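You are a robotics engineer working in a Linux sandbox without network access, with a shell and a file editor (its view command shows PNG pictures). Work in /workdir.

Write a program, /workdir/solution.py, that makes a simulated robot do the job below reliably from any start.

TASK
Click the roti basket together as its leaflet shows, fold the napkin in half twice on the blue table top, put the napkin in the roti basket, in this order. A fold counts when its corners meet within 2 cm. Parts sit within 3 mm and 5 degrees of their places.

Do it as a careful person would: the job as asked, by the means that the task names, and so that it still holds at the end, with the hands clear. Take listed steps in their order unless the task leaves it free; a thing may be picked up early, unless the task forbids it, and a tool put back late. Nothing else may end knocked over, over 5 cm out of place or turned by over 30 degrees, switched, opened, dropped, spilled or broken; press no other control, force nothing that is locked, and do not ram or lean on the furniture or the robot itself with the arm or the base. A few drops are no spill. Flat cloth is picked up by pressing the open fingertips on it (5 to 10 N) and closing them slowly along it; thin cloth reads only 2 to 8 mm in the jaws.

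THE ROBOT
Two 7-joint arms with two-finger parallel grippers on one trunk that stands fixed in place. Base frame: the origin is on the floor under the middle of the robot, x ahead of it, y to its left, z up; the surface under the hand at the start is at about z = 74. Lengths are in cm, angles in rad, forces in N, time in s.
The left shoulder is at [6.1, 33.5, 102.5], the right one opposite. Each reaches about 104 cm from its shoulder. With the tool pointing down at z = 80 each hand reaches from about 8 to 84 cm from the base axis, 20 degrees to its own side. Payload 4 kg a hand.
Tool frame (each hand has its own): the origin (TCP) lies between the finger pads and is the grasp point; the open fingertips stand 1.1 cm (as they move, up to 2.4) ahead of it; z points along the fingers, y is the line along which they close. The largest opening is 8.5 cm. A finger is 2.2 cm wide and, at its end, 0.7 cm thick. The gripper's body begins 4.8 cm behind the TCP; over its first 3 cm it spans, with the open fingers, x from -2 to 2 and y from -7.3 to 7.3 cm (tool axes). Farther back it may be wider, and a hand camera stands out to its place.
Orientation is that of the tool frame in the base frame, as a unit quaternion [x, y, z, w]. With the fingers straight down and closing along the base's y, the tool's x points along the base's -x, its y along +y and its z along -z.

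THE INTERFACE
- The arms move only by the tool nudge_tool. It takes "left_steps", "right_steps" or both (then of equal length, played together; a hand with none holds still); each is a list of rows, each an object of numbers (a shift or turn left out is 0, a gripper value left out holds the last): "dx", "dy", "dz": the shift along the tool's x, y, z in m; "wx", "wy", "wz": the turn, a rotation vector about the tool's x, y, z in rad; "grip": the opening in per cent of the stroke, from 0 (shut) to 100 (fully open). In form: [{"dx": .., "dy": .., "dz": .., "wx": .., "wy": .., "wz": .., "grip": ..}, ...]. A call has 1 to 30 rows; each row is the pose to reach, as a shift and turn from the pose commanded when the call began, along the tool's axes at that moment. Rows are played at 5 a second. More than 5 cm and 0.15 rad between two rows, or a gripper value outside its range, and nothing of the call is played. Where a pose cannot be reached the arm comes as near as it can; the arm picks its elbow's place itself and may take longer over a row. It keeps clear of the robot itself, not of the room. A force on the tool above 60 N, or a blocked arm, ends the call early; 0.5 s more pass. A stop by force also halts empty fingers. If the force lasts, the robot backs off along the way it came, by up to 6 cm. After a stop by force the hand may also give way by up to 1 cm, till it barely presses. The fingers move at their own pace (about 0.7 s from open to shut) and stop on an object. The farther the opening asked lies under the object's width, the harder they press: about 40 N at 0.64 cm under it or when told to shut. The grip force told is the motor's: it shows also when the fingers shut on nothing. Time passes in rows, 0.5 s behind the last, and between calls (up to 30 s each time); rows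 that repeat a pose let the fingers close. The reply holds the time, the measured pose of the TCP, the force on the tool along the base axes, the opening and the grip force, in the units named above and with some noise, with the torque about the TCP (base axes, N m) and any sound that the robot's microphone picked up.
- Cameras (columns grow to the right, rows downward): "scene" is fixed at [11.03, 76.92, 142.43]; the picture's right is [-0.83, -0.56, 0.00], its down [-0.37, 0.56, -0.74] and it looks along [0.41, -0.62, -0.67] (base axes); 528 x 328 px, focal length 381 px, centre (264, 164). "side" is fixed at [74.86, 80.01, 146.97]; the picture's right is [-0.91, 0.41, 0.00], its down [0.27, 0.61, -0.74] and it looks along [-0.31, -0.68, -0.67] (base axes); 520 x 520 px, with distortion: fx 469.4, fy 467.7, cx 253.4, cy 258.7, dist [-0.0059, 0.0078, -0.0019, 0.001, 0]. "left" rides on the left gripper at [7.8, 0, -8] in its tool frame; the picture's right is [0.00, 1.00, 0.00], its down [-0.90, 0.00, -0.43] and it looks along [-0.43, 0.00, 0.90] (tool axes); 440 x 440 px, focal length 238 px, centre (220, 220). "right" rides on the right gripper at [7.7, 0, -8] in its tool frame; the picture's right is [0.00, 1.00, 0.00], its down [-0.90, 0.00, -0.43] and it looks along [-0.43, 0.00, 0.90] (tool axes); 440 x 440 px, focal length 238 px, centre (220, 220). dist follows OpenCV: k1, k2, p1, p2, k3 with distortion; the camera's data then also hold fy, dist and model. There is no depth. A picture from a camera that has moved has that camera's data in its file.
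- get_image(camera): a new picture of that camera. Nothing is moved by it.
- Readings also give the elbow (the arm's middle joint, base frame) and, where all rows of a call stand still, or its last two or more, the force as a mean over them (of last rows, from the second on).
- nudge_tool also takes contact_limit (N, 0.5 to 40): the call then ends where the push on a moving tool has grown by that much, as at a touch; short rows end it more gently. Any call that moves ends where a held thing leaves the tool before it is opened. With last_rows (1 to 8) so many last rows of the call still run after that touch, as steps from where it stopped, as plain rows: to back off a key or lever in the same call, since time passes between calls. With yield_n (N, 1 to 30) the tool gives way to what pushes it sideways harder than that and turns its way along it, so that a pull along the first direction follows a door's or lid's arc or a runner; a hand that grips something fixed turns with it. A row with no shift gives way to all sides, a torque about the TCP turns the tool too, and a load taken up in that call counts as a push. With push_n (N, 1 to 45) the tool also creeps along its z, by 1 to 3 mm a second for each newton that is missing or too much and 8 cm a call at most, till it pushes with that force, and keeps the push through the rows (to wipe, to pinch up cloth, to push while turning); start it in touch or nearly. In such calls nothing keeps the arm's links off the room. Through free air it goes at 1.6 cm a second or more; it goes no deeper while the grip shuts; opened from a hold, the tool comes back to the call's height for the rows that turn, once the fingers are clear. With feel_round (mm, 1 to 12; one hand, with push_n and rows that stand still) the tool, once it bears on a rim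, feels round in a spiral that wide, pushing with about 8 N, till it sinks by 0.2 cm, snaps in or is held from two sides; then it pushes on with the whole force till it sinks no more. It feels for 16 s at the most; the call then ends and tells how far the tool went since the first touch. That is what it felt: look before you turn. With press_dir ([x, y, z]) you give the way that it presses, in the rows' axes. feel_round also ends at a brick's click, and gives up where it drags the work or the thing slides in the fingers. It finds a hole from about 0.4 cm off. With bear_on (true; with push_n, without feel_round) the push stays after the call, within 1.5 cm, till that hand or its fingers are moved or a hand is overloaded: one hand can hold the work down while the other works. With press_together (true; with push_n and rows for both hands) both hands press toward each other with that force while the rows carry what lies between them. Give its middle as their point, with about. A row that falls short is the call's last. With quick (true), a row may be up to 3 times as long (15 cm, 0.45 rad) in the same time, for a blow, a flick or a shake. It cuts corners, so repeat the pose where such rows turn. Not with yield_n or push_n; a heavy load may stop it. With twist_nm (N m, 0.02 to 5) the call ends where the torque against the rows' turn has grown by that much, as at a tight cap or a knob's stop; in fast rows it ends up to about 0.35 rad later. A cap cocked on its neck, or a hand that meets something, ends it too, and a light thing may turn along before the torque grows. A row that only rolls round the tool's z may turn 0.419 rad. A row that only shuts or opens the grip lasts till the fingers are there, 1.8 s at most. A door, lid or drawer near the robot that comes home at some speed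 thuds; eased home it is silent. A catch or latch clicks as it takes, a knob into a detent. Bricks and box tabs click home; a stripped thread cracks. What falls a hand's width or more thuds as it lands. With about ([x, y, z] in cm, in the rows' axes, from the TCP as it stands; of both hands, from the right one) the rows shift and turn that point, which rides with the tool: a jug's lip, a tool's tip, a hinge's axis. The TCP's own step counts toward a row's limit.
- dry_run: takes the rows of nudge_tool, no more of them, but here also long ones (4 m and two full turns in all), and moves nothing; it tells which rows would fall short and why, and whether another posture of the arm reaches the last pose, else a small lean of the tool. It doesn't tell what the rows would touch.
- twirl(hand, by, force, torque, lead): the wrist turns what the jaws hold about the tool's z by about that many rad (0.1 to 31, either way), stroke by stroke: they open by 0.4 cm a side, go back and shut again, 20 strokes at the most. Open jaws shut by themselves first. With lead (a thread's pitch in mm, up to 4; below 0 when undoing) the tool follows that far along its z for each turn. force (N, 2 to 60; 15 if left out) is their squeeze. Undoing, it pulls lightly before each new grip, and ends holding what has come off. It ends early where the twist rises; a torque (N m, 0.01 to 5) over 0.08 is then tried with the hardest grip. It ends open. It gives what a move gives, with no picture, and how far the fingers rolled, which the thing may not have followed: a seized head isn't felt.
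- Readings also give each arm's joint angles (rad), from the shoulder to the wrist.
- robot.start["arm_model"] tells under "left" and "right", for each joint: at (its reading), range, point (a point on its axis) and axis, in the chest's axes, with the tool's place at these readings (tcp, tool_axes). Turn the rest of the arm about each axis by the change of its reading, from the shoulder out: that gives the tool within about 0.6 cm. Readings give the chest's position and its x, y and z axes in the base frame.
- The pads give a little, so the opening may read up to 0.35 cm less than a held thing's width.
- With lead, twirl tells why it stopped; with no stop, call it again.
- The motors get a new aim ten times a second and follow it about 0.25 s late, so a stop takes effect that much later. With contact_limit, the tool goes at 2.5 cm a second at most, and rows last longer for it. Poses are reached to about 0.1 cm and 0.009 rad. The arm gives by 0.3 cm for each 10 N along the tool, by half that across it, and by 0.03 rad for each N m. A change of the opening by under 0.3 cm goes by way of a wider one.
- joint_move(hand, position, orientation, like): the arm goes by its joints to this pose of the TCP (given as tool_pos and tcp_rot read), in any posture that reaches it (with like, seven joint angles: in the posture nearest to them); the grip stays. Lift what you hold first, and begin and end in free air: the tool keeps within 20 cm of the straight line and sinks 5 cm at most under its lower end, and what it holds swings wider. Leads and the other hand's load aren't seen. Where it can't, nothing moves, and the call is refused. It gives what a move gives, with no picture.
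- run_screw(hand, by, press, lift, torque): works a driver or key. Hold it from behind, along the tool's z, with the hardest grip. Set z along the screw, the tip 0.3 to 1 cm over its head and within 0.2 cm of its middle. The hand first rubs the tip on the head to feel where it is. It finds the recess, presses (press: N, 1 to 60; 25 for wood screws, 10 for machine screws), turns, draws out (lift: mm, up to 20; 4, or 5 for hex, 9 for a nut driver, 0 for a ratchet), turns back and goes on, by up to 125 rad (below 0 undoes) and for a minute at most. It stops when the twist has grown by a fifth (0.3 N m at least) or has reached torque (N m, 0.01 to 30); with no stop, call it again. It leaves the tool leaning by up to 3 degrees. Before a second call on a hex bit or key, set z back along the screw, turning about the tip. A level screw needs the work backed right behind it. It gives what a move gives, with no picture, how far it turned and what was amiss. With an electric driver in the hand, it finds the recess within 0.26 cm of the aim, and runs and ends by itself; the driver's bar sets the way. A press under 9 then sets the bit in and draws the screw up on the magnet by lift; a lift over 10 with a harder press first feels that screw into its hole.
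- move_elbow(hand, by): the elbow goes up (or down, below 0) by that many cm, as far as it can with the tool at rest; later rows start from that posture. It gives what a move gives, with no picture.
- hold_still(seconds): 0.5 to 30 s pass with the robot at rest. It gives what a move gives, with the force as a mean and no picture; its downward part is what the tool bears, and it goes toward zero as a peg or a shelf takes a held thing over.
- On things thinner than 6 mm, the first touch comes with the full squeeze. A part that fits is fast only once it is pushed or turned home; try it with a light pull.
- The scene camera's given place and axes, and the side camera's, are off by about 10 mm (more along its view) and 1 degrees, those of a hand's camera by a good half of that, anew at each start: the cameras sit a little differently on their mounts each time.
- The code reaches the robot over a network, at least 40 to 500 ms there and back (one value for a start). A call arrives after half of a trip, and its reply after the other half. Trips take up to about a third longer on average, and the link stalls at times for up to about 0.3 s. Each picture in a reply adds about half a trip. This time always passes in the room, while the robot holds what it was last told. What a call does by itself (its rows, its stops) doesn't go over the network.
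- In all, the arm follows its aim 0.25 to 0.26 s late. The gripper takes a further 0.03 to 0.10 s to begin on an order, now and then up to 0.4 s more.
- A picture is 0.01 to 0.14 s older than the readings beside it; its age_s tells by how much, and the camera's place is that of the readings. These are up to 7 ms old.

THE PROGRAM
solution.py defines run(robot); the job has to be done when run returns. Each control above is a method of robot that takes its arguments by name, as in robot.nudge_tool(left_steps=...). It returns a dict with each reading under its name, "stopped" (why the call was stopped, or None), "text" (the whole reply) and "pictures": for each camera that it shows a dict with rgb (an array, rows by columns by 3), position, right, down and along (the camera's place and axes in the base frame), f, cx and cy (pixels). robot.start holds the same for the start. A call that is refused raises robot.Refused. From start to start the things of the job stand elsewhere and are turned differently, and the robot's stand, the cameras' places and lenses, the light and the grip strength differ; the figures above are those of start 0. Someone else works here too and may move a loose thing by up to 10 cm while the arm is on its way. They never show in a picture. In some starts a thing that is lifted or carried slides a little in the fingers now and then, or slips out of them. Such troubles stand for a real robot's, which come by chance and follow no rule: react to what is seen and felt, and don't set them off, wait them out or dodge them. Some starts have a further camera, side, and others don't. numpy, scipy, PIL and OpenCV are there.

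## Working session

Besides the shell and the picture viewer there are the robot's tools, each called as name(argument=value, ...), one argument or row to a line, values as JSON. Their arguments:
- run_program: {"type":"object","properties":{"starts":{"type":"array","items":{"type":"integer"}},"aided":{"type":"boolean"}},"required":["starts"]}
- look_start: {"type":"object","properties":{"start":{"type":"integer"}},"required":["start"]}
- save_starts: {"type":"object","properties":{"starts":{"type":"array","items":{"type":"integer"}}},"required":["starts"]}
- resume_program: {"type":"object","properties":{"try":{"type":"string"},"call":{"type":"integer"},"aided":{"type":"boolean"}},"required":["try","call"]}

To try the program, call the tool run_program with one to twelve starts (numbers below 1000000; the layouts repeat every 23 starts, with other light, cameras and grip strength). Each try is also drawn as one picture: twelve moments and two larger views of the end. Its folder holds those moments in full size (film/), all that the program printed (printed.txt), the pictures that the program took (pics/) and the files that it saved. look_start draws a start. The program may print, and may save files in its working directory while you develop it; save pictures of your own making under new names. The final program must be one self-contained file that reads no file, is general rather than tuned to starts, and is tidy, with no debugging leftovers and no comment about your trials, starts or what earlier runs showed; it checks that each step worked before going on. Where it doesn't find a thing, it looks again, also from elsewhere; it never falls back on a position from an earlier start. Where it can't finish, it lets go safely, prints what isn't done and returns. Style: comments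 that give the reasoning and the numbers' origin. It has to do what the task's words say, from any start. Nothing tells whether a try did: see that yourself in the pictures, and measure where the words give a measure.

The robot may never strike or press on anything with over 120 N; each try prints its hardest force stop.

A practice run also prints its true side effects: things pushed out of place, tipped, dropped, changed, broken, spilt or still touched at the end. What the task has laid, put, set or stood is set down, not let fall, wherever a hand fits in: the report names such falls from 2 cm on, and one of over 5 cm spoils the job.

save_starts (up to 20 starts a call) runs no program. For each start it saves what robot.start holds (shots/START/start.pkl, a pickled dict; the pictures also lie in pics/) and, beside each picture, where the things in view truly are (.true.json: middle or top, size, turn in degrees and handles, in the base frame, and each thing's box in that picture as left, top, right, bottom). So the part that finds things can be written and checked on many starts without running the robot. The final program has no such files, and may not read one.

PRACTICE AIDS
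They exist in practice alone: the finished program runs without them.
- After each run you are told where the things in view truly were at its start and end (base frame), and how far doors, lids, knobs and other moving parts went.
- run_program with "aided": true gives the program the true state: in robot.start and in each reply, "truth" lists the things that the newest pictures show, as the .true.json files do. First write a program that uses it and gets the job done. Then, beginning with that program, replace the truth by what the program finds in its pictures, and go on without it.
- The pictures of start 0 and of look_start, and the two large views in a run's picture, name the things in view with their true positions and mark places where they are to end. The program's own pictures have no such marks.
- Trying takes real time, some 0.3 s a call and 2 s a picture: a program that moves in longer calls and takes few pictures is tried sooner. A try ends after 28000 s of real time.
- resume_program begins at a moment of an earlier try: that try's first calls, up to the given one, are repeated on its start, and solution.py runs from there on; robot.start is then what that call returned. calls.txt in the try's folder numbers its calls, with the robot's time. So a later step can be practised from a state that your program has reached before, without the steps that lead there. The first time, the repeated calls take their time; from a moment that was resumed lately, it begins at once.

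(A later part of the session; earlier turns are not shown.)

run_program(
  starts=[626,627,628,629,630,631,632,633,634,635,636,637],
  aided=true,
)

```text
start 626: the program ran to its end; ended at 618 s after 328 calls; force stops 0; side effects: none; picture: runs/055_start626/film.png
truly, at the start (base frame, cm): roti basket middle [50.5, -26.1, 76.2], turned -97.0 degrees; steam grid middle [44.1, 32.6, 74.8], turned -93.0 degrees; steam grid middle [46.0, 51.4, 74.8], turned 115.0 degrees; basket handle middle [63.0, 43.8, 77.2], turned -90.0 degrees; rim trim middle [33.7, -25.5, 74.6], turned -94.0 degrees; basket handle middle [63.0, 36.8, 77.2], turned -90.0 degrees; rim trim middle [73.1, -18.4, 74.6], turned 63.0 degrees; napkin middle [52.6, 7.2, 74.0], its own corners [[36.2, 22.2, 74.1], [37.6, -8.0, 74.1], [68.0, -7.3, 74.2], [66.6, 23.0, 74.1]], 100% lying open; blue table top top [65.0, 3.3, 74.0], turned -90.0 degrees; roti basket top [50.5, -26.1, 75.2], turned -97.0 degrees; roti basket leaflet middle [83.1, 13.9, 87.3], turned -92.0 degrees
truly, at the end (base frame, cm): roti basket middle [50.5, -26.3, 76.2], turned -139.0 degrees; steam grid middle [46.6, -29.7, 75.2], turned 41.0 degrees; steam grid middle [54.3, -22.9, 75.2], turned -139.0 degrees; basket handle middle [58.8, -19.2, 80.0], turned -140.0 degrees; rim trim middle [57.1, -34.0, 78.3], turned -140.0 degrees; basket handle middle [42.2, -33.4, 80.0], turned -140.0 degrees; rim trim middle [43.9, -18.6, 78.3], turned 41.0 degrees; napkin middle [50.7, -27.9, 76.0], its own corners [[49.9, -17.5, 75.3], [49.2, -18.0, 75.9], [49.0, -18.1, 75.5], [49.1, -18.2, 75.5]], 26% lying open; blue table top top [65.0, 3.3, 74.0], turned -90.0 degrees; roti basket top [50.5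, -26.3, 75.2], turned -139.0 degrees

start 627: the program ran to its end; ended at 652 s after 340 calls; force stops 0; side effects: none; picture: runs/055_start627/film.png
truly, at the start (base frame, cm): roti basket middle [63.1, -21.2, 76.2], turned -89.0 degrees; steam grid middle [52.8, 29.9, 74.8], turned -79.0 degrees; steam grid middle [57.0, 48.5, 74.8], turned -105.0 degrees; basket handle middle [73.0, 43.8, 77.2], turned -90.0 degrees; rim trim middle [47.2, -29.8, 74.6], turned -109.0 degrees; basket handle middle [73.0, 36.8, 77.2], turned -90.0 degrees; rim trim middle [78.6, -22.8, 74.6], turned 103.0 degrees; napkin middle [66.8, 5.3, 74.0], its own corners [[50.6, 20.5, 74.1], [51.7, -9.7, 74.1], [82.0, -9.3, 74.2], [81.0, 21.0, 74.1]], 100% lying open; blue table top top [75.0, 3.3, 74.0], turned -90.0 degrees; roti basket top [63.1, -21.2, 75.2], turned -89.0 degrees
truly, at the end (base frame, cm): roti basket middle [57.9, -31.9, 76.2], turned -140.0 degrees; steam grid middle [54.0, -35.3, 75.2], turned -140.0 degrees; steam grid middle [61.6, -28.5, 75.2], turned 41.0 degrees; basket handle middle [49.6, -39.0, 80.0], turned -140.0 degrees; rim trim middle [51.4, -24.2, 78.3], turned -140.0 degrees; basket handle middle [66.3, -24.9, 80.0], turned -140.0 degrees; rim trim middle [64.5, -39.7, 78.3], turned 40.0 degrees; napkin middle [58.0, -33.0, 75.9], its own corners [[56.6, -23.5, 75.3], [56.0, -22.4, 75.6], [55.4, -22.7, 75.3], [56.4, -24.1, 75.4]], 27% lying open; blue table top top [75.0, 3.3, 74.0], turned -90.0 degrees; roti basket top [57.9, -31.9, 75.2], turned -140.0 degrees

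start 628: the program ran to its end; ended at 519 s after 296 calls; force stops 0; side effects: none; picture: runs/055_start628/film.png
truly, at the start (base frame, cm): roti basket middle [56.0, -37.8, 76.2], turned -85.0 degrees; steam grid middle [48.1, 22.2, 74.8], turned -60.0 degrees; steam grid middle [48.1, 43.8, 74.8], turned 41.0 degrees; basket handle middle [68.0, 33.8, 77.2], turned -90.0 degrees; rim trim middle [39.8, -30.0, 74.6], turned -91.0 degrees; basket handle middle [68.0, 26.8, 77.2], turned -90.0 degrees; rim trim middle [87.3, -27.1, 74.6], turned -20.0 degrees; napkin middle [54.3, -5.6, 74.0], its own corners [[39.2, 10.7, 74.1], [38.1, -19.5, 74.1], [68.4, -21.2, 74.2], [69.5, 9.0, 74.1]], 100% lying open; blue table top top [70.0, -6.7, 74.0], turned -90.0 degrees; roti basket top [56.0, -37.8, 75.2], turned -85.0 degrees
truly, at the end (base frame, cm): roti basket middle [56.5, -37.6, 76.2], turned -140.0 degrees; steam grid middle [52.5, -40.9, 75.2], turned -140.0 degrees; steam grid middle [60.3, -34.4, 75.2], turned 40.0 degrees; basket handle middle [64.9, -30.6, 80.0], turned -140.0 degrees; rim trim middle [50.0, -29.8, 78.3], turned -140.0 degrees; basket handle middle [48.1, -44.6, 80.0], turned 40.0 degrees; rim trim middle [63.0, -45.4, 78.3], turned 40.0 degrees; napkin middle [55.7, -39.2, 75.9], its own corners [[52.9, -29.2, 75.3], [53.3, -29.6, 75.7], [52.6, -29.7, 75.5], [52.5, -30.0, 75.4]], 26% lying open; blue table top top [70.0, -6.7, 74.0], turned -90.0 degrees; roti basket top [56.5, -37.6, 75.2], turned -140.0 degrees

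start 629: the program ran to its end; ended at 548 s after 318 calls; force stops 0; side effects: none; picture: runs/055_start629/film.png
truly, at the start (base frame, cm): roti basket middle [55.3, -37.9, 76.2], turned -90.0 degrees; steam grid middle [51.8, 19.1, 74.8], turned -90.0 degrees; steam grid middle [46.5, 36.4, 74.8], turned -9.0 degrees; basket handle middle [68.0, 33.8, 77.2], turned -90.0 degrees; rim trim middle [39.8, -34.9, 74.6], turned 95.0 degrees; basket handle middle [68.0, 26.8, 77.2], turned -90.0 degrees; rim trim middle [81.1, -35.6, 74.6], turned 75.0 degrees; napkin middle [56.2, -6.4, 74.0], its own corners [[39.4, 8.2, 74.1], [41.7, -22.0, 74.1], [72.0, -20.4, 74.2], [69.8, 9.8, 74.1]], 100% lying open; blue table top top [70.0, -6.7, 74.0], turned -90.0 degrees; roti basket top [55.3, -37.9, 75.2], turned -90.0 degrees; roti basket leaflet middle [87.4, -4.2, 87.3], turned -87.0 degrees
truly, at the end (base frame, cm): roti basket middle [56.6, -38.1, 76.2], turned -140.0 degrees; steam grid middle [52.6, -41.4, 75.2], turned -139.0 degrees; steam grid middle [60.3, -34.8, 75.2], turned -139.0 degrees; basket handle middle [64.9, -31.1, 80.0], turned -140.0 degrees; rim trim middle [63.1, -45.9, 78.3], turned 40.0 degrees; basket handle middle [48.3, -45.2, 80.0], turned 40.0 degrees; rim trim middle [50.0, -30.4, 78.3], turned 40.0 degrees; napkin middle [57.0, -39.8, 76.0], its own corners [[55.9, -29.4, 75.4], [54.9, -29.9, 75.8], [54.9, -30.3, 75.5], [55.2, -30.1, 75.5]], 26% lying open; blue table top top [70.0, -6.7, 74.0], turned -90.0 degrees; roti basket top [56.6, -38.1, 75.2], turned -140.0 degrees

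start 630: the program ran to its end; ended at 584 s after 309 calls; force stops 0; side effects: none; picture: runs/055_start630/film.png
truly, at the start (base frame, cm): roti basket middle [65.6, -40.2, 76.2], turned -69.0 degrees; steam grid middle [55.5, 14.2, 74.8], turned -90.0 degrees; steam grid middle [56.9, 32.6, 74.8], turned -33.0 degrees; basket handle middle [73.0, 28.8, 77.2], turned -90.0 degrees; rim trim middle [45.9, -37.3, 74.6], turned -79.0 degrees; basket handle middle [73.0, 21.8, 77.2], turned -90.0 degrees; rim trim middle [81.3, -12.4, 74.6], turned 81.0 degrees; napkin middle [62.6, -7.8, 74.0], its own corners [[46.3, 7.2, 74.1], [47.6, -23.0, 74.1], [78.0, -22.3, 74.2], [76.6, 8.0, 74.1]], 100% lying open; blue table top top [75.0, -11.7, 74.0], turned -90.0 degrees; roti basket top [65.6, -40.2, 75.2], turned -69.0 degrees
truly, at the end (base frame, cm): roti basket middle [61.1, -39.6, 76.2], turned -140.0 degrees; steam grid middle [57.3, -42.8, 75.2], turned -140.0 degrees; steam grid middle [65.0, -36.1, 75.2], turned -140.0 degrees; basket handle middle [69.5, -32.6, 80.0], turned -140.0 degrees; rim trim middle [54.6, -31.8, 78.3], turned -140.0 degrees; basket handle middle [52.8, -46.5, 80.0], turned -140.0 degrees; rim trim middle [67.6, -47.3, 78.3], turned 40.0 degrees; napkin middle [60.3, -41.3, 76.0], its own corners [[56.5, -31.9, 75.3], [57.6, -31.5, 75.7], [56.6, -31.6, 75.5], [56.4, -32.5, 75.4]], 26% lying open; blue table top top [75.0, -11.7, 74.0], turned -90.0 degrees; roti basket top [61.1, -39.6, 75.2], turned -140.0 degrees

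start 631: the program ran to its end; ended at 504 s after 279 calls; force stops 0; side effects: none; picture: runs/055_start631/film.png
truly, at the start (base frame, cm): roti basket middle [48.5, -32.1, 76.2], turned 89.0 degrees; steam grid middle [37.8, 23.8, 74.8], turned 72.0 degrees; steam grid middle [41.8, 43.4, 74.8], turned -140.0 degrees; basket handle middle [58.0, 33.8, 77.2], turned -90.0 degrees; rim trim middle [29.6, -37.1, 74.6], turned 109.0 degrees; basket handle middle [58.0, 26.8, 77.2], turned -90.0 degrees; rim trim middle [64.4, -38.9, 74.6], turned 78.0 degrees; napkin middle [47.6, -2.8, 74.0], its own corners [[31.2, 12.2, 74.1], [32.6, -18.0, 74.1], [63.0, -17.3, 74.2], [61.6, 13.0, 74.1]], 100% lying open; blue table top top [60.0, -6.7, 74.0], turned -90.0 degrees; roti basket top [48.5, -32.1, 75.2], turned 89.0 degrees; roti basket leaflet middle [76.1, -2.8, 87.3], turned -90.0 degrees
truly, at the end (base frame, cm): roti basket middle [53.7, -35.2, 76.2], turned 40.0 degrees; steam grid middle [49.8, -38.4, 75.2], turned 39.0 degrees; steam grid middle [57.6, -32.1, 75.2], turned -141.0 degrees; basket handle middle [62.1, -28.2, 80.0], turned -140.0 degrees; rim trim middle [47.2, -27.3, 78.3], turned 39.0 degrees; basket handle middle [45.3, -42.1, 80.0], turned -140.0 degrees; rim trim middle [60.2, -43.0, 78.3], turned 40.0 degrees; napkin middle [53.6, -36.2, 75.9], its own corners [[51.6, -25.8, 75.3], [51.6, -26.6, 75.8], [50.6, -26.6, 75.5], [51.2, -26.5, 75.5]], 27% lying open; blue table top top [60.0, -6.7, 74.0], turned -90.0 degrees; roti basket top [53.7, -35.2, 75.2], turned 40.0 degrees

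start 632: the program ran to its end; ended at 525 s after 274 calls; force stops 0; side effects: none; picture: runs/055_start632/film.png
truly, at the start (base frame, cm): roti basket middle [56.5, -42.2, 76.2], turned -90.0 degrees; steam grid middle [50.4, 16.7, 74.8], turned -67.0 degrees; steam grid middle [47.5, 33.9, 74.8], turned 103.0 degrees; basket handle middle [68.0, 23.8, 77.2], turned -90.0 degrees; rim trim middle [40.4, -42.8, 74.6], turned 113.0 degrees; basket handle middle [68.0, 16.8, 77.2], turned -90.0 degrees; rim trim middle [77.5, -39.5, 74.6], turned -149.0 degrees; napkin middle [57.1, -10.3, 74.0], its own corners [[40.1, 3.9, 74.1], [42.9, -26.2, 74.1], [73.1, -24.0, 74.2], [70.4, 6.2, 74.1]], 100% lying open; blue table top top [70.0, -16.7, 74.0], turned -90.0 degrees; roti basket top [56.5, -42.2, 75.2], turned -90.0 degrees
truly, at the end (base frame, cm): roti basket middle [56.9, -42.9, 76.2], turned -140.0 degrees; steam grid middle [52.9, -46.2, 75.2], turned -141.0 degrees; steam grid middle [60.7, -39.7, 75.2], turned 39.0 degrees; basket handle middle [48.5, -49.8, 80.0], turned -141.0 degrees; rim trim middle [50.4, -35.1, 78.3], turned 40.0 degrees; basket handle middle [65.3, -35.9, 80.0], turned -140.0 degrees; rim trim middle [63.3, -50.7, 78.3], turned -140.0 degrees; napkin middle [56.6, -44.7, 76.1], its own corners [[54.2, -34.7, 75.3], [54.5, -34.9, 75.7], [54.3, -35.1, 75.4], [53.8, -35.4, 75.3]], 25% lying open; blue table top top [70.0, -16.7, 74.0], turned -90.0 degrees; roti basket top [56.9, -42.9, 75.2], turned -140.0 degrees

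start 633: the program ran to its end; ended at 507 s after 285 calls; force stops 0; side effects: none; picture: runs/055_start633/film.png
truly, at the start (base frame, cm): roti basket middle [46.4, -38.0, 76.2], turned -88.0 degrees; steam grid middle [44.6, 21.8, 74.8], turned -89.0 degrees; steam grid middle [47.0, 40.4, 74.8], turned 30.0 degrees; basket handle middle [63.0, 28.7, 77.2], turned -90.0 degrees; rim trim middle [32.2, -18.5, 74.6], turned -92.0 degrees; basket handle middle [63.0, 21.8, 77.2], turned -90.0 degrees; rim trim middle [73.0, -46.6, 74.6], turned 46.0 degrees; napkin middle [52.6, -7.8, 74.0], its own corners [[36.3, 7.2, 74.1], [37.6, -23.1, 74.1], [68.0, -22.3, 74.2], [66.6, 7.9, 74.1]], 100% lying open; blue table top top [65.0, -11.7, 74.0], turned -90.0 degrees; roti basket top [46.4, -38.0, 75.2], turned -88.0 degrees; roti basket leaflet middle [83.7, -14.1, 87.3], turned -101.0 degrees
truly, at the end (base frame, cm): roti basket middle [54.6, -39.8, 76.2], turned -141.0 degrees; steam grid middle [50.8, -43.1, 75.2], turned -141.0 degrees; steam grid middle [58.6, -36.5, 75.2], turned 39.0 degrees; basket handle middle [46.2, -46.7, 80.0], turned 40.0 degrees; rim trim middle [61.1, -47.7, 78.3], turned -141.0 degrees; basket handle middle [63.1, -32.9, 80.0], turned -140.0 degrees; rim trim middle [48.2, -32.0, 78.3], turned 39.0 degrees; napkin middle [53.4, -41.4, 76.0], its own corners [[49.1, -31.8, 75.3], [49.7, -32.1, 75.6], [48.8, -32.5, 75.4], [48.9, -32.4, 75.4]], 26% lying open; blue table top top [65.0, -11.7, 74.0], turned -90.0 degrees; roti basket top [54.6, -39.8, 75.2], turned -141.0 degrees

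start 634: the program ran to its end; ended at 525 s after 296 calls; force stops 0; side effects: none; picture: runs/055_start634/film.png
truly, at the start (base frame, cm): roti basket middle [61.6, -43.2, 76.2], turned -90.0 degrees; steam grid middle [53.5, 12.7, 74.8], turned 65.0 degrees; steam grid middle [59.5, 35.1, 74.8], turned -88.0 degrees; basket handle middle [73.0, 23.8, 77.2], turned -90.0 degrees; rim trim middle [44.2, -43.7, 74.6], turned -81.0 degrees; basket handle middle [73.0, 16.8, 77.2], turned -90.0 degrees; rim trim middle [85.9, -35.1, 74.6], turned -85.0 degrees; napkin middle [62.6, -12.8, 74.0], its own corners [[46.3, 2.2, 74.1], [47.6, -28.0, 74.1], [78.0, -27.3, 74.2], [76.6, 3.0, 74.1]], 100% lying open; blue table top top [75.0, -16.7, 74.0], turned -90.0 degrees; roti basket top [61.6, -43.2, 75.2], turned -90.0 degrees
truly, at the end (base frame, cm): roti basket middle [62.7, -44.6, 76.2], turned -140.0 degrees; steam grid middle [58.8, -47.9, 75.2], turned 40.0 degrees; steam grid middle [66.5, -41.1, 75.2], turned -139.0 degrees; basket handle middle [71.0, -37.6, 80.0], turned -140.0 degrees; rim trim middle [56.1, -36.8, 78.3], turned -140.0 degrees; basket handle middle [54.3, -51.6, 80.0], turned -140.0 degrees; rim trim middle [69.2, -52.4, 78.3], turned -140.0 degrees; napkin middle [62.4, -45.7, 76.2], its own corners [[60.1, -35.8, 75.3], [60.0, -36.1, 75.7], [59.5, -36.1, 75.4], [59.4, -36.4, 75.3]], 25% lying open; blue table top top [75.0, -16.7, 74.0], turned -90.0 degrees; roti basket top [62.7, -44.6, 75.2], turned -140.0 degrees

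start 635: the program ran to its end; ended at 527 s after 270 calls; force stops 0; side effects: none; picture: runs/055_start635/film.png
truly, at the start (base frame, cm): roti basket middle [54.9, -37.8, 76.2], turned -91.0 degrees; steam grid middle [49.6, 18.0, 74.8], turned -91.0 degrees; steam grid middle [44.6, 41.9, 74.8], turned 164.0 degrees; basket handle middle [68.0, 33.8, 77.2], turned -90.0 degrees; rim trim middle [40.0, -38.3, 74.6], turned 99.0 degrees; basket handle middle [68.0, 26.8, 77.2], turned -90.0 degrees; rim trim middle [76.6, -38.0, 74.6], turned 167.0 degrees; napkin middle [57.6, -2.8, 74.0], its own corners [[41.2, 12.2, 74.1], [42.6, -18.0, 74.1], [73.0, -17.3, 74.2], [71.6, 13.0, 74.1]], 100% lying open; blue table top top [70.0, -6.7, 74.0], turned -90.0 degrees; roti basket top [54.9, -37.8, 75.2], turned -91.0 degrees
truly, at the end (base frame, cm): roti basket middle [55.9, -34.6, 76.2], turned -140.0 degrees; steam grid middle [52.0, -37.9, 75.2], turned -140.0 degrees; steam grid middle [59.8, -31.3, 75.2], turned 40.0 degrees; basket handle middle [64.2, -27.5, 80.0], turned -140.0 degrees; rim trim middle [62.4, -42.3, 78.3], turned 40.0 degrees; basket handle middle [47.5, -41.6, 80.0], turned 40.0 degrees; rim trim middle [49.4, -26.8, 78.3], turned 40.0 degrees; napkin middle [54.9, -36.0, 76.0], its own corners [[51.8, -26.5, 75.3], [52.1, -26.3, 75.6], [51.6, -26.3, 75.5], [51.7, -27.0, 75.4]], 26% lying open; blue table top top [70.0, -6.7, 74.0], turned -90.0 degrees; roti basket top [55.9, -34.6, 75.2], turned -140.0 degrees

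start 636: the program ran to its end; ended at 501 s after 269 calls; force stops 0; side effects: none; picture: runs/055_start636/film.png
truly, at the start (base frame, cm): roti basket middle [49.7, -37.9, 76.2], turned 80.0 degrees; steam grid middle [42.2, 23.4, 74.8], turned -92.0 degrees; steam grid middle [53.6, 42.8, 74.8], turned 76.0 degrees; basket handle middle [63.0, 33.7, 77.2], turned -90.0 degrees; rim trim middle [34.3, -39.1, 74.6], turned -83.0 degrees; basket handle middle [63.0, 26.8, 77.2], turned -90.0 degrees; rim trim middle [68.8, -33.7, 74.6], turned 103.0 degrees; napkin middle [52.8, -1.0, 74.0], its own corners [[36.4, 14.0, 74.1], [37.8, -16.2, 74.1], [68.2, -15.4, 74.2], [66.8, 14.8, 74.1]], 100% lying open; blue table top top [65.0, -6.7, 74.0], turned -90.0 degrees; roti basket top [49.7, -37.9, 75.2], turned 80.0 degrees
truly, at the end (base frame, cm): roti basket middle [53.0, -32.8, 76.2], turned 41.0 degrees; steam grid middle [49.1, -36.1, 75.2], turned -139.0 degrees; steam grid middle [56.8, -29.4, 75.2], turned 41.0 degrees; basket handle middle [61.3, -25.8, 80.0], turned -140.0 degrees; rim trim middle [59.6, -40.6, 78.3], turned -139.0 degrees; basket handle middle [44.8, -39.9, 80.0], turned 41.0 degrees; rim trim middle [46.4, -25.1, 78.3], turned 41.0 degrees; napkin middle [54.1, -34.3, 76.1], its own corners [[53.2, -24.2, 75.5], [53.3, -24.5, 76.3], [52.7, -24.5, 75.9], [52.8, -24.8, 75.7]], 26% lying open; blue table top top [65.0, -6.7, 74.0], turned -90.0 degrees; roti basket top [53.0, -32.8, 75.2], turned 41.0 degrees

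start 637: the program ran to its end; ended at 624 s after 295 calls; force stops 0; side effects: none; picture: runs/055_start637/film.png
truly, at the start (base frame, cm): roti basket middle [56.0, -35.2, 76.2], turned -90.0 degrees; steam grid middle [49.5, 22.1, 74.8], turned -84.0 degrees; steam grid middle [51.3, 41.0, 74.8], turned -135.0 degrees; basket handle middle [68.0, 33.8, 77.2], turned -90.0 degrees; rim trim middle [42.8, -43.3, 74.6], turned 87.0 degrees; basket handle middle [68.0, 26.8, 77.2], turned -90.0 degrees; rim trim middle [85.1, -36.2, 74.6], turned -23.0 degrees; napkin middle [54.3, -2.8, 74.0], its own corners [[40.0, 14.2, 74.1], [37.5, -15.9, 74.1], [67.6, -19.1, 74.2], [70.2, 11.0, 74.1]], 100% lying open; blue table top top [70.0, -6.7, 74.0], turned -90.0 degrees; roti basket top [56.0, -35.2, 75.2], turned -90.0 degrees
truly, at the end (base frame, cm): roti basket middle [55.4, -35.3, 76.2], turned -140.0 degrees; steam grid middle [51.6, -38.6, 75.2], turned -140.0 degrees; steam grid middle [59.4, -32.1, 75.2], turned -140.0 degrees; basket handle middle [63.8, -28.3, 80.0], turned -140.0 degrees; rim trim middle [48.9, -27.6, 78.3], turned 40.0 degrees; basket handle middle [47.1, -42.3, 80.0], turned 40.0 degrees; rim trim middle [62.0, -43.1, 78.3], turned -140.0 degrees; napkin middle [55.3, -36.8, 75.9], its own corners [[53.9, -26.3, 75.3], [53.3, -27.0, 75.7], [53.1, -27.1, 75.5], [53.2, -27.1, 75.4]], 26% lying open; blue table top top [70.0, -6.7, 74.0], turned -90.0 degrees; roti basket top [55.4, -35.3, 75.2], turned -140.0 degrees
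```

```bash
cd /workdir; ./S2 055 | cut -c1-260; ./F 055 | cut -c1-200 | head -60
```

```text
# 626 L5 'E' top 75.6 d [26.7  27.  ] op [0.18, 0.22] 175.5:0.02 176.5:0.04 177.5:0.11 178.5:0.09 179.5:0.31  SIDES (15.9, 15.5) INSIDE 50.9 0.0 
flat max 1.0 t [-0.6 0.1 0.3] r [-0.4 -0.1 -0.7]|end max 1.1 t [0.8 1. 0.9] r [-0.4 -0.5 -0.6]| 18:-0.1 14:-0.2 10:0.2 8:0.2 6:0.2 4:0.7 2:0.8 0:1. -4:0.9 -7:1.
# 627 L6 'G' top 75.5 d [26.7  25.4 ] op [0.12, 0.15] 175.5:1.05  SIDES (16.1, 16.5) INSIDE 44.4 0.0 
flat max 2.3 t [-0.6 1.1 -0. ] r [-0.7 0.9 -0.7]|end max 1.8 t [0.4 1.1 0.3] r [ 1.2 1. -0.6]| 18:0.8 14:0.8 10:1.1 8:1.1 6:1.1 4:1.2 2:0.7 0:0.5 -4:0.7 -7:1.1
# 628 L7 'H' top 75.6 d [26.55 27.24] op [0.22, 0.21] 175.5:0.03 176.5:0.09 177.5:0.23 178.5:0.44  SIDES (16.1, 15.4) INSIDE 44.4 0.0 
flat max 0.9 t [-0.4 0.5 0.4] r [-0.4 -0.2 -0.8]|end max 0.9 t [-0.3 0.4 0.6] r [-0.5 -0.4 -0.6]| 18:0.4 14:0.5 10:0.3 8:0.3 6:0.4 4:0.4 2:0.6 0:0.7 -4:0.7 -7:0.5
# 629 L8 'E' top 75.6 d [26.64 27.14] op [0.2, 0.15] 175.5:0.05 176.5:0.08 177.5:0.14 178.5:0.31 179.5:0.52  SIDES (16.1, 15.5) INSIDE 44.8 0.0 
flat max 0.7 t [-0.2 0.3 0.2] r [-0.4 -0.1 -0.6]|end max 1.3 t [1.1 1.2 0.8] r [-0.3 -0.7 -0.5]| 18:0.1 14:0.2 10:0.2 8:0.3 6:0.3 4:0.9 2:0.9 0:1.3 -4:1.2 -7:1.2
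# 630 L9 'G' top 75.6 d [26.41 27.01] op [0.18, 0.17] 175.5:0.27 176.5:0.34  SIDES (16.2, 15.6) INSIDE 48.2 0.0 
flat max 1.6 t [-1.2 -0.4 0.2] r [-0.1 0.1 -0.8]|end max 1.6 t [-1.2 -0.2 0.3] r [-0.1 0.2 -0.5]| 18:-0.6 14:-0.5 10:-0.5 8:-0.3 6:-0.3 4:-0.2 2:0. 0:-0.1 -4:-0.1 -7:-0.2
# 631 L10 'H' top 75.6 d [26.8  27.31] op [0.18, 0.19] 175.5:0.6  SIDES (16.1, 15.6) INSIDE 39.8 0.0 
flat max 1.2 t [-1. 0.1 0.1] r [-0.3 0. -0.8]|end max 1.3 t [0.2 1.1 0.5] r [-0.8 -0.6 -0.6]| 18:0. 14:-0. 10:0.1 8:0.1 6:0.1 4:0.2 2:1. 0:1.2 -4:1.1 -7:0.9
# 632 L11 'E' top 75.6 d [26.87 27.17] op [0.16, 0.15] 175.5:0.05 176.5:0.08 177.5:0.19 178.5:0.36  SIDES (15.9, 15.6) INSIDE 45.0 0.0 
flat max 1.0 t [-0.8 0. 0.2] r [-0.5 -0.1 -0.7]|end max 0.9 t [-0.3 -0. 0.5] r [-0.3 -0.4 -0.6]| 18:-0.2 14:-0.1 10:-0.2 8:-0.2 6:-0.2 4:0.2 2:0.1 0:0.2 -4:0. -7:-0.
# 633 L12 'G' top 75.6 d [26.61 27.31] op [0.14, 0.18] 175.5:0.28 176.5:0.3 177.5:0.49  SIDES (16.1, 15.2) INSIDE 50.0 0.0 
flat max 1.5 t [-0.9 0.2 0.6] r [-0.5 -0.3 -0.7]|end max 1.0 t [-0.4 0.6 0.4] r [-0.5 -0.5 -0.5]| 18:0.5 14:0.4 10:0.6 8:0.6 6:0.7 4:0.8 2:0.8 0:0.6 -4:0.8 -7:0.6
# 634 L13 'H' top 75.6 d [26.51 26.81] op [0.16, 0.18] 175.5:0.06 176.5:0.18 177.5:0.34  SIDES (15.9, 15.6) INSIDE 44.7 0.0 
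flat max 1.2 t [-0.9 -0.3 0.2] r [-0.2 -0. -0.7]|end max 0.9 t [0.2 0.7 0.8] r [-0.3 -0.2 -0.4]| 18:-0.3 14:-0.3 10:-0.3 8:-0.3 6:-0.2 4:0.1 2:0.7 0:0.8 -4:0.6 -7:0.7
# 635 L14 'E' top 75.6 d [26.81 26.91] op [0.2, 0.24] 175.5:1.13  SIDES (16.3, 15.8) INSIDE 49.6 0.0 
flat max 1.6 t [-1.1 -0.2 0.1] r [ 0.3 0.8 -0.7]|end max 0.8 t [-0.3 0.1 0.2] r [ 0.1 0.3 -0.4]| 18:-0.2 14:-0.2 10:-0.1 8:-0.1 6:0.1 4:0. 2:0.1 0:0.4 -4:0.3 -7:0.2
# 636 L15 'G' top 75.6 d [26.82 26.82] op [0.16, 0.16] 175.5:0.92  SIDES (16.3, 15.6) INSIDE 43.9 0.0 
flat max 1.3 t [-0.9 0.1 0.2] r [ 0.1 0.5 -0.6]|end max 0.9 t [-0.1 0.5 0.4] r [-0.3 -0.3 -0.6]| 18:0.1 14:0.1 10:0.2 8:0. 6:-0. 4:0.2 2:0.2 0:0.3 -4:0.3 -7:0.5
# 637 L16 'H' top 75.6 d [26.85 27.05] op [0.18, 0.2] 175.5:0.08 176.5:0.28 177.5:0.36  SIDES (16.3, 15.2) INSIDE 50.0 0.0 
flat max 0.9 t [-0.3 0.3 0.5] r [-0.6 -0.3 -0.8]|end max 1.1 t [0.7 1. 0.9] r [-0.5 -0.6 -0.6]| 18:0.2 14:0.2 10:0.2 8:0.3 6:0.6 4:0.5 2:1. 0:1.2 -4:1. -7:0.9
# 626
it slipped out of the fingers
 022 fallen3 grid at [ 49. -11.] [(0.74, [49.2, -10.7, 76.9], 5, 32)] [([49.5, -10.5, 77.1], 95.0, 33), ([46.0, 51.4, 74
 felt [ 0.02 -0.04 -0.12]
it slipped out of the fingers
 028 fallen3 grid at [ 50. -29.] [(0.87, [49.8, -29.1, 74.9], 173, 2)] [([49.9, -29.1, 75.4], 83.0, 2), ([46.0, 51.4, 74
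 felt [ 0.06 -0.16 -0.42]
it slipped out of the fingers
 040 fallen3 grid at [ 51. -20.] [(0.82, [51.0, -19.9, 77.3], 174, 31)] [([49.8, -31.5, 75.2], 83.0, 0), ([51.3, -19.9, 
 felt [-0.06 -0.01 0.14]
# 627
RES trim #0 NO short 0.05 F [-0.8, -0.3, 9.2] true [ 0.8 0.07 -0.1 ] 0 tilt 0
RES trim #1 NO short 0.19 F [-2.3, -0.1, 9.3] true [ 1.22 0.09 -0.1 ] 0 tilt 1
RES trim #2 NO short 0.25 F [-1.2, 0.6, 7.6] true [ 1.25 0.02 -0.1 ] 0 tilt 0
# 628
# 629
it slipped out of the fingers
 046 fallen3 trim at [ 70. -33.] [(0.99, [69.4, -33.8, 75.5], 91, 0)] [([65.5, -37.8, 78.3], 90.0, 0), ([69.4, -33.9, 74
 felt [ 0.02 -0.09 -0.53]
# 630
a trim is not where it was
 036 fallen3 trim at [ 50. -44.] [(0.99, [49.2, -41.9, 75.6], 100, 1)] [([49.1, -41.9, 74.6], -80.0, 0), ([81.3, -12.4, 
 felt [-0.04 0.02 0.41]
# 631
# 632
# 633
a grid is not where it was
 027 fallen3 grid at [42. 37.] [(0.89, [42.4, 37.2, 74.7], 121, 2)] [([46.7, -43.2, 75.2], -88.0, 0), ([42.5, 37.2, 74.8
 felt [ 0.05 -0.03 -0.08]
# 634
# 635
# 636
# 637
```

```bash
cd /workdir && sed -n '/== trim/,/== handle/p' runs/055_start627/log.txt | cut -c1-200 | head -60; grep -A40 '== napkin' runs/055_start627/log.txt | cut -c1-260 | head -30
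```

```text
== trim   right t 224 cost  3.70 at [ 78.5 -22.8]  104 lean x  5 y 22 cam  107->  30 to [ 69.5 -40.   75.3]   30 STOP
   034 refine trim sup 0.77/0.72 moved 0.03 err [0.   0.14 0.06] 0.5 tilt 0.0/0
   035 refine trim sup 0.82/0.82 moved 0.03 err [0.01 0.15 0.04] 0.6 tilt 0.0/0
    ! r 238.7 [ 78.21 -23.76  76.88] F [0.4, 0.6, 1.0] stopped in row 7 (right hand):  by as much as was asked; the commanded pose now lies on th []
   grip 1.18 44.7
== trim   right t 254 cost  0.02 at [ 47.1 -29.8]   71 lean x -0 y  0 cam   71->  91 to [ 52.9 -21.8  79. ]   91 
   037 refine trim sup 1.00/1.00 moved 0.03 err [ 0.05 -0.11  0.04] -0.4 tilt 0.0/0
   038 refine trim sup 1.00/1.00 moved 0.02 err [ 0.06 -0.1   0.03] -0.4 tilt 0.0/0
   039 pick trim sup 0.96 moved 0.05 err [ 0.12 -0.11  0.03] -0.2 tilt 0.0/0
   grip 1.19 45.2
   040 held [0.97, 0.97, 0.71, 0.69, 0.97, 0.97, 0.41, 0.4] change [ 0.   -0.   -0.01 -0.05  0.09  0.07] err [ 0.04 -0.17 -0.03] 0.4 tilt 0.1/0
   040 refine basket sup 0.82/0.69 moved 0.36 err [ 0.07 -0.14  0.  ] -0.1 tilt 0.1/0
   041 confirm basket sup 0.90 moved 0.02 err [ 0.07 -0.12  0.01] -0.2 tilt 0.1/0
    ! r 277.4 [ 53.08 -21.67  80.4 ] F [1.1, -0.1, -1.2] stopped in row 10 (right hand):  by as much as was asked; the commanded pose now lies on t ['heard: snap']
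RES trim #0 OK short -0.01 F [1.1, -0.1, -1.2] true [ 0.02  0.03 -0.1 ] 0 tilt 0
== trim   right t 281 cost  1.56 at [ 69.5 -40. ]   30 lean x 26 y 14 cam   30->  91 to [ 73.2 -21.1  79. ]   91 
   043 refine trim sup 1.00/1.00 moved 0.15 err [-0.14  0.03  0.02] 0.2 tilt 0.0/0
   044 refine trim sup 1.00/0.97 moved 0.03 err [-0.12  0.03 -0.  ] 0.3 tilt 0.0/0
   045 pick trim sup 0.96 moved 0.14 err [-0.08 -0.01 -0.1 ] 0.3 tilt 0.0/0
   grip 1.2 44.9
   046 held [0.47, 0.47, 0.5, 0.64, 0.49, 0.46, 0.53, 0.43] change [ 0.93  0.01  0.23 -0.06  1.58  0.03] err [0.9  0.11 0.16] -0.4 tilt 1.5/0
   046 refine basket sup 0.47/0.47 moved 0.15 err [ 0.1  -0.14  0.15] -1.1 tilt 0.2/0
   047 confirm basket sup 0.63 moved 0.08 err [ 0.14 -0.21  0.16] -1.0 tilt 0.3/0
    ! r 304.4 [ 73.2  -23.63  81.54] F [-0.4, 0.1, 0.9] stopped in row 6 (right hand):  by as much as was asked; the commanded pose now lies on th []
    ! r 311.6 [ 73.43 -23.42  80.39] F [-1.1, 0.3, 1.3] stopped in row 4 (right hand): it sank and bears again, or is held from two sides; the com []
RES trim #0 NO short 0.05 F [-0.8, -0.3, 9.2] true [ 0.8   0.07 -0.1 ] 0 tilt 0
   049 held [0.45, 0.48, 0.63, 0.45, 0.63, 0.65, 0.48, 0.48, 0.4] change [ 0.38  0.    0.14  0.08  2.62 -0.02] err [1.28 0.16 0.31] -0.0 tilt 4.0/2
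   049 refine basket sup 0.46/0.46 moved 0.10 err [ 0.11 -0.2   0.16] -1.6 tilt 0.2/0
   050 confirm basket sup 0.62 moved 0.06 err [ 0.16 -0.23  0.16] -1.5 tilt 0.2/0
    ! r 322.3 [ 73.33 -24.22  81.48] F [-0.6, 0.5, 1.1] stopped in row 4 (right hand):  by as much as was asked; the commanded pose now lies on th []
    ! r 330.5 [ 73.68 -24.02  80.35] F [-0.5, 0.1, 0.6] stopped in row 4 (right hand): it sank and bears again, or is held from two sides; the com []
RES trim #1 NO short 0.19 F [-2.3, -0.1, 9.3] true [ 1.22  0.09 -0.1 ] 0 tilt 1
   052 held [0.44, 0.59, 0.42, 0.45, 0.59, 0.58, 0.42, 0.56, 0.42] change [0.01 0.01 0.   0.01 0.43 0.04] err [1.27 0.12 0.39] 0.4 tilt 4.2/4
   052 refine basket sup 0.54/0.54 moved 0.12 err [ 0.05 -0.2   0.16] -1.5 tilt 0.2/0
   053 confirm basket sup 0.64 moved 0.08 err [ 0.13 -0.22  0.16] -1.3 tilt 0.3/0
    ! r 341.6 [ 73.36 -24.22  81.29] F [1.4, 0.2, 0.9] stopped in row 6 (right hand):  by as much as was asked; the commanded pose now lies on th []
    ! r 345.6 [ 73.55 -24.18  80.31] F [-0.4, 0.2, 1.0] stopped in row 4 (right hand): it sank and bears again, or is held from two sides; the com []
RES trim #2 NO short 0.25 F [-1.2, 0.6, 7.6] true [ 1.25  0.02 -0.1 ] 0 tilt 0
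   055 held [0.49, 0.46, 0.41, 0.48, 0.42, 0.56, 0.41, 0.69, 0.37] change [-1.3   0.   -0.31  0.04  1.    0.03] err [-0.02  0.13  0.15] 0.4 tilt 5.4/5
   055 refine basket sup 0.37/0.20 moved 0.78 err [ 0.01 -0.53 -0.  ] -1.1 tilt 0.1/0
   056 refine basket sup 0.33/0.11 moved 0.82 err [ 0.05 -0.46  0.04] -1.0 tilt 0.1/0
   057 refine basket sup 0.66/0.64 moved 1.16 err [ 0.03 -0.09  0.01] 0.5 tilt 0.1/0
   058 held [0.46, 0.59, 0.57, 0.5, 0.46, 0.58, 0.6, 0.52, 0.41] change [-0.01  0.   -0.02 -0.01 -0.46 -0.11] err [-0.05  0.14  0.12] 0.1 tilt 5.4/6
   058 refine basket sup 0.56/0.53 moved 0.16 err [ 0.05 -0.17  0.16] -0.7 tilt 0.2/0
   059 confirm basket sup 0.81 moved 0.08 err [ 0.12 -0.22  0.16] -0.6 tilt 0.3/0
    ! r 365.3 [ 74.46 -23.08  81.19] F [-0.9, 0.5, 1.3] stopped in row 9 (right hand):  by as much as was asked; the commanded pose now lies on th []
    ! r 369.7 [ 74.3  -23.11  80.33] F [1.1, 0.0, 0.3] stopped in row 4 (right hand): it sank and bears again, or is held from two sides; the com ['heard: snap']
RES trim #4 OK short -0.06 F [1.1, 0.0, 0.3] true [0.02 0.01 0.  ] 0 tilt 0
   061 refine basket sup 0.94/0.94 moved 0.13 err [ 0.06 -0.17  0.06] 0.2 tilt 0.0/0
   062 refine basket sup 0.90/0.90 moved 0.06 err [ 0.05 -0.13  0.01] 0.2 tilt 0.1/0
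   063 refine basket sup 0.84/0.76 moved 0.16 err [ 0.14 -0.04  0.07] -0.0 tilt 0.0/0
== handle left  t 399 cost  1.73 at [73.2 37. ]    3 lean x 34 y 22 cam  -13-> -67 to [ 65.9 -24.8  82.1]  -50 
== napkin [66.09  5.58 74.1 ] [66.13 16.61 74.1 ] [66.59 -6.44 74.1 ] err [-0.24 -0.05 -0.03] [ 0.33 -4.14  0.  ] [-0.26  3.06 -0.05]
NAP pinch 542.4 [[52.5, 20.5, 74.1], [53.6, -9.8, 74.1], [79.0, -9.8, 74.2], [79.2, 20.5, 74.1]] top 75.5 d [26.7  25.4  30.32 30.3  40.25 39.67] op [0.12, 0.15]
NAP carry 546.6 [[67.7, 17.7, 77.3], [66.1, -11.6, 78.1], [68.5, -13.0, 78.3], [68.1, 16.5, 77.8]] top 92.4 d [ 1.36  2.79 29.35 29.51 30.73 28.17] op [0.12, 0.15]
NAP carry 557.9 [[59.4, 17.6, 74.1], [57.1, -12.5, 74.1], [58.8, -13.0, 74.1], [59.0, 17.1, 74.2]] top 76.1 d [ 0.65  1.77 30.19 30.1  30.61 29.66] op [0.12, 0.15]
NAP fold1 566.7 [[59.2, 16.9, 74.1], [56.5, -13.2, 74.1], [58.7, -13.7, 74.2], [58.7, 16.5, 74.2]] top 75.9 d [ 0.65  2.26 30.22 30.2  30.6  29.78] op [8.5, 0.15]
NAP carry 575.0 [[59.2, 17.0, 74.1], [61.4, 12.8, 74.3], [61.2, 16.6, 74.1], [58.7, 16.5, 74.2]] top 79.3 d [0.71 3.81 4.75 2.5  2.04 4.58] op [8.5, 0.15]
NAP carry 577.2 [[59.2, 17.0, 74.1], [60.1, 15.1, 74.5], [59.0, 18.5, 74.1], [58.7, 16.6, 74.2]] top 76.8 d [0.65 3.6  2.14 1.93 1.51 2.07] op [8.5, 0.15]
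EDGE 175.5 1.05 14.84
NAP fold2 591.7 [[57.9, 17.7, 74.1], [57.8, 16.8, 74.5], [57.8, 19.1, 74.1], [57.4, 17.2, 74.2]] top 76.7 d [0.71 2.33 0.99 1.94 1.4  0.64] op [8.5, 0.02]
SIDES (16.1123104095459, 16.517770767211914)
VAR {'n': 'G', 'lean': [-15, -30, -50, -50, -50, -50, -50]}
ST flat   max 2.3 t [-0.6  1.1 -0. ] r [-0.7  0.9 -0.7] z [0.1 0.5 0.1 0.2] top 76.7 op 8.52 dir 44 mid [50.9 11.1]
   087 refine basket sup 0.86/0.82 moved 0.29 err [ 0.16 -0.04  0.09] 0.2 tilt 0.0/0
NAP pinch 617.3 [[58.0, 18.0, 74.1], [57.9, 17.0, 74.5], [58.0, 19.3, 74.1], [57.5, 17.5, 74.2]] top 76.2 d [0.71 2.34 1.08 1.87 1.3  0.71] op [8.5, 0.24]
TR     18 max 1.8 t [-0.4  0.8 -0.2] r [ 0.1  0.9 -0.7] z [0.1 0.4 0.1 0.2] az 106 L 13.1
TR     14 max 1.8 t [-0.3  0.8 -0.2] r [ 0.2  0.7 -0.8] z [0.1 0.4 0.1 0.2] az 104 L 13.4
TR     10 max 1.9 t [ 0.1  1.1 -0.2] r [ 0.4  0.7 -0.7] z [0.1 0.4 0.1 0.2] az 104 L 15.1
TR      8 max 1.8 t [ 0.3  1.1 -0.2] r [ 0.8  0.7 -0.5] z [0.1 0.2 0.1 0.2] az 100 L 15.7
TR      6 max 1.8 t [ 0.2  1.1 -0.2] r [ 1.1  0.8 -0.4] z [0.1 0.2 0.1 0.4] az 100 L 15.9
TR      4 max 1.7 t [0.2 1.2 0.1] r [1.6 1.1 0. ] z [0.1 0.3 0.1 0.9] az 104 L 15.7
TR      2 max 1.8 t [-0.1  0.7  0.2] r [ 1.1  0.1 -0.3] z [1.5 1.1 0.6 2.2] az 107 L 15.2
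TR      0 max 2.7 t [-0.2  0.5  0.2] r [-0.5 -0.8 -0.1] z [3.1 5.6 5.3 3. ] az 107 L 12.0
TR     -4 max 3.2 t [-0.1  0.7  0.2] r [-0.2 -0.5 -0.4] z [1.5 4.7 4.4 1.5] az 103 L 14.9
TR     -7 max 1.8 t [0.4 1.1 0.3] r [ 1.2  0.9 -0.6] z [1.3 1.6 1.3 1.4] az 98 L 15.9
ST end    max 1.8 t [0.4 1.1 0.3] r [ 1.2  1.  -0.6] z [1.3 1.6 1.3 1.4] top 78.4 op 2.53 dir 98 mid [ 57.4 -32.3]
INSIDE 44.44 0.0
FINAL grid [ 0.1  -0.12  0.  ] 0 0
FINAL grid [-0.23 -0.03  0.  ] 1 0
FINAL trim [0.03 0.05 0.  ] 0 0
FINAL trim [-0.04  0.09  0.  ] 0 0
```

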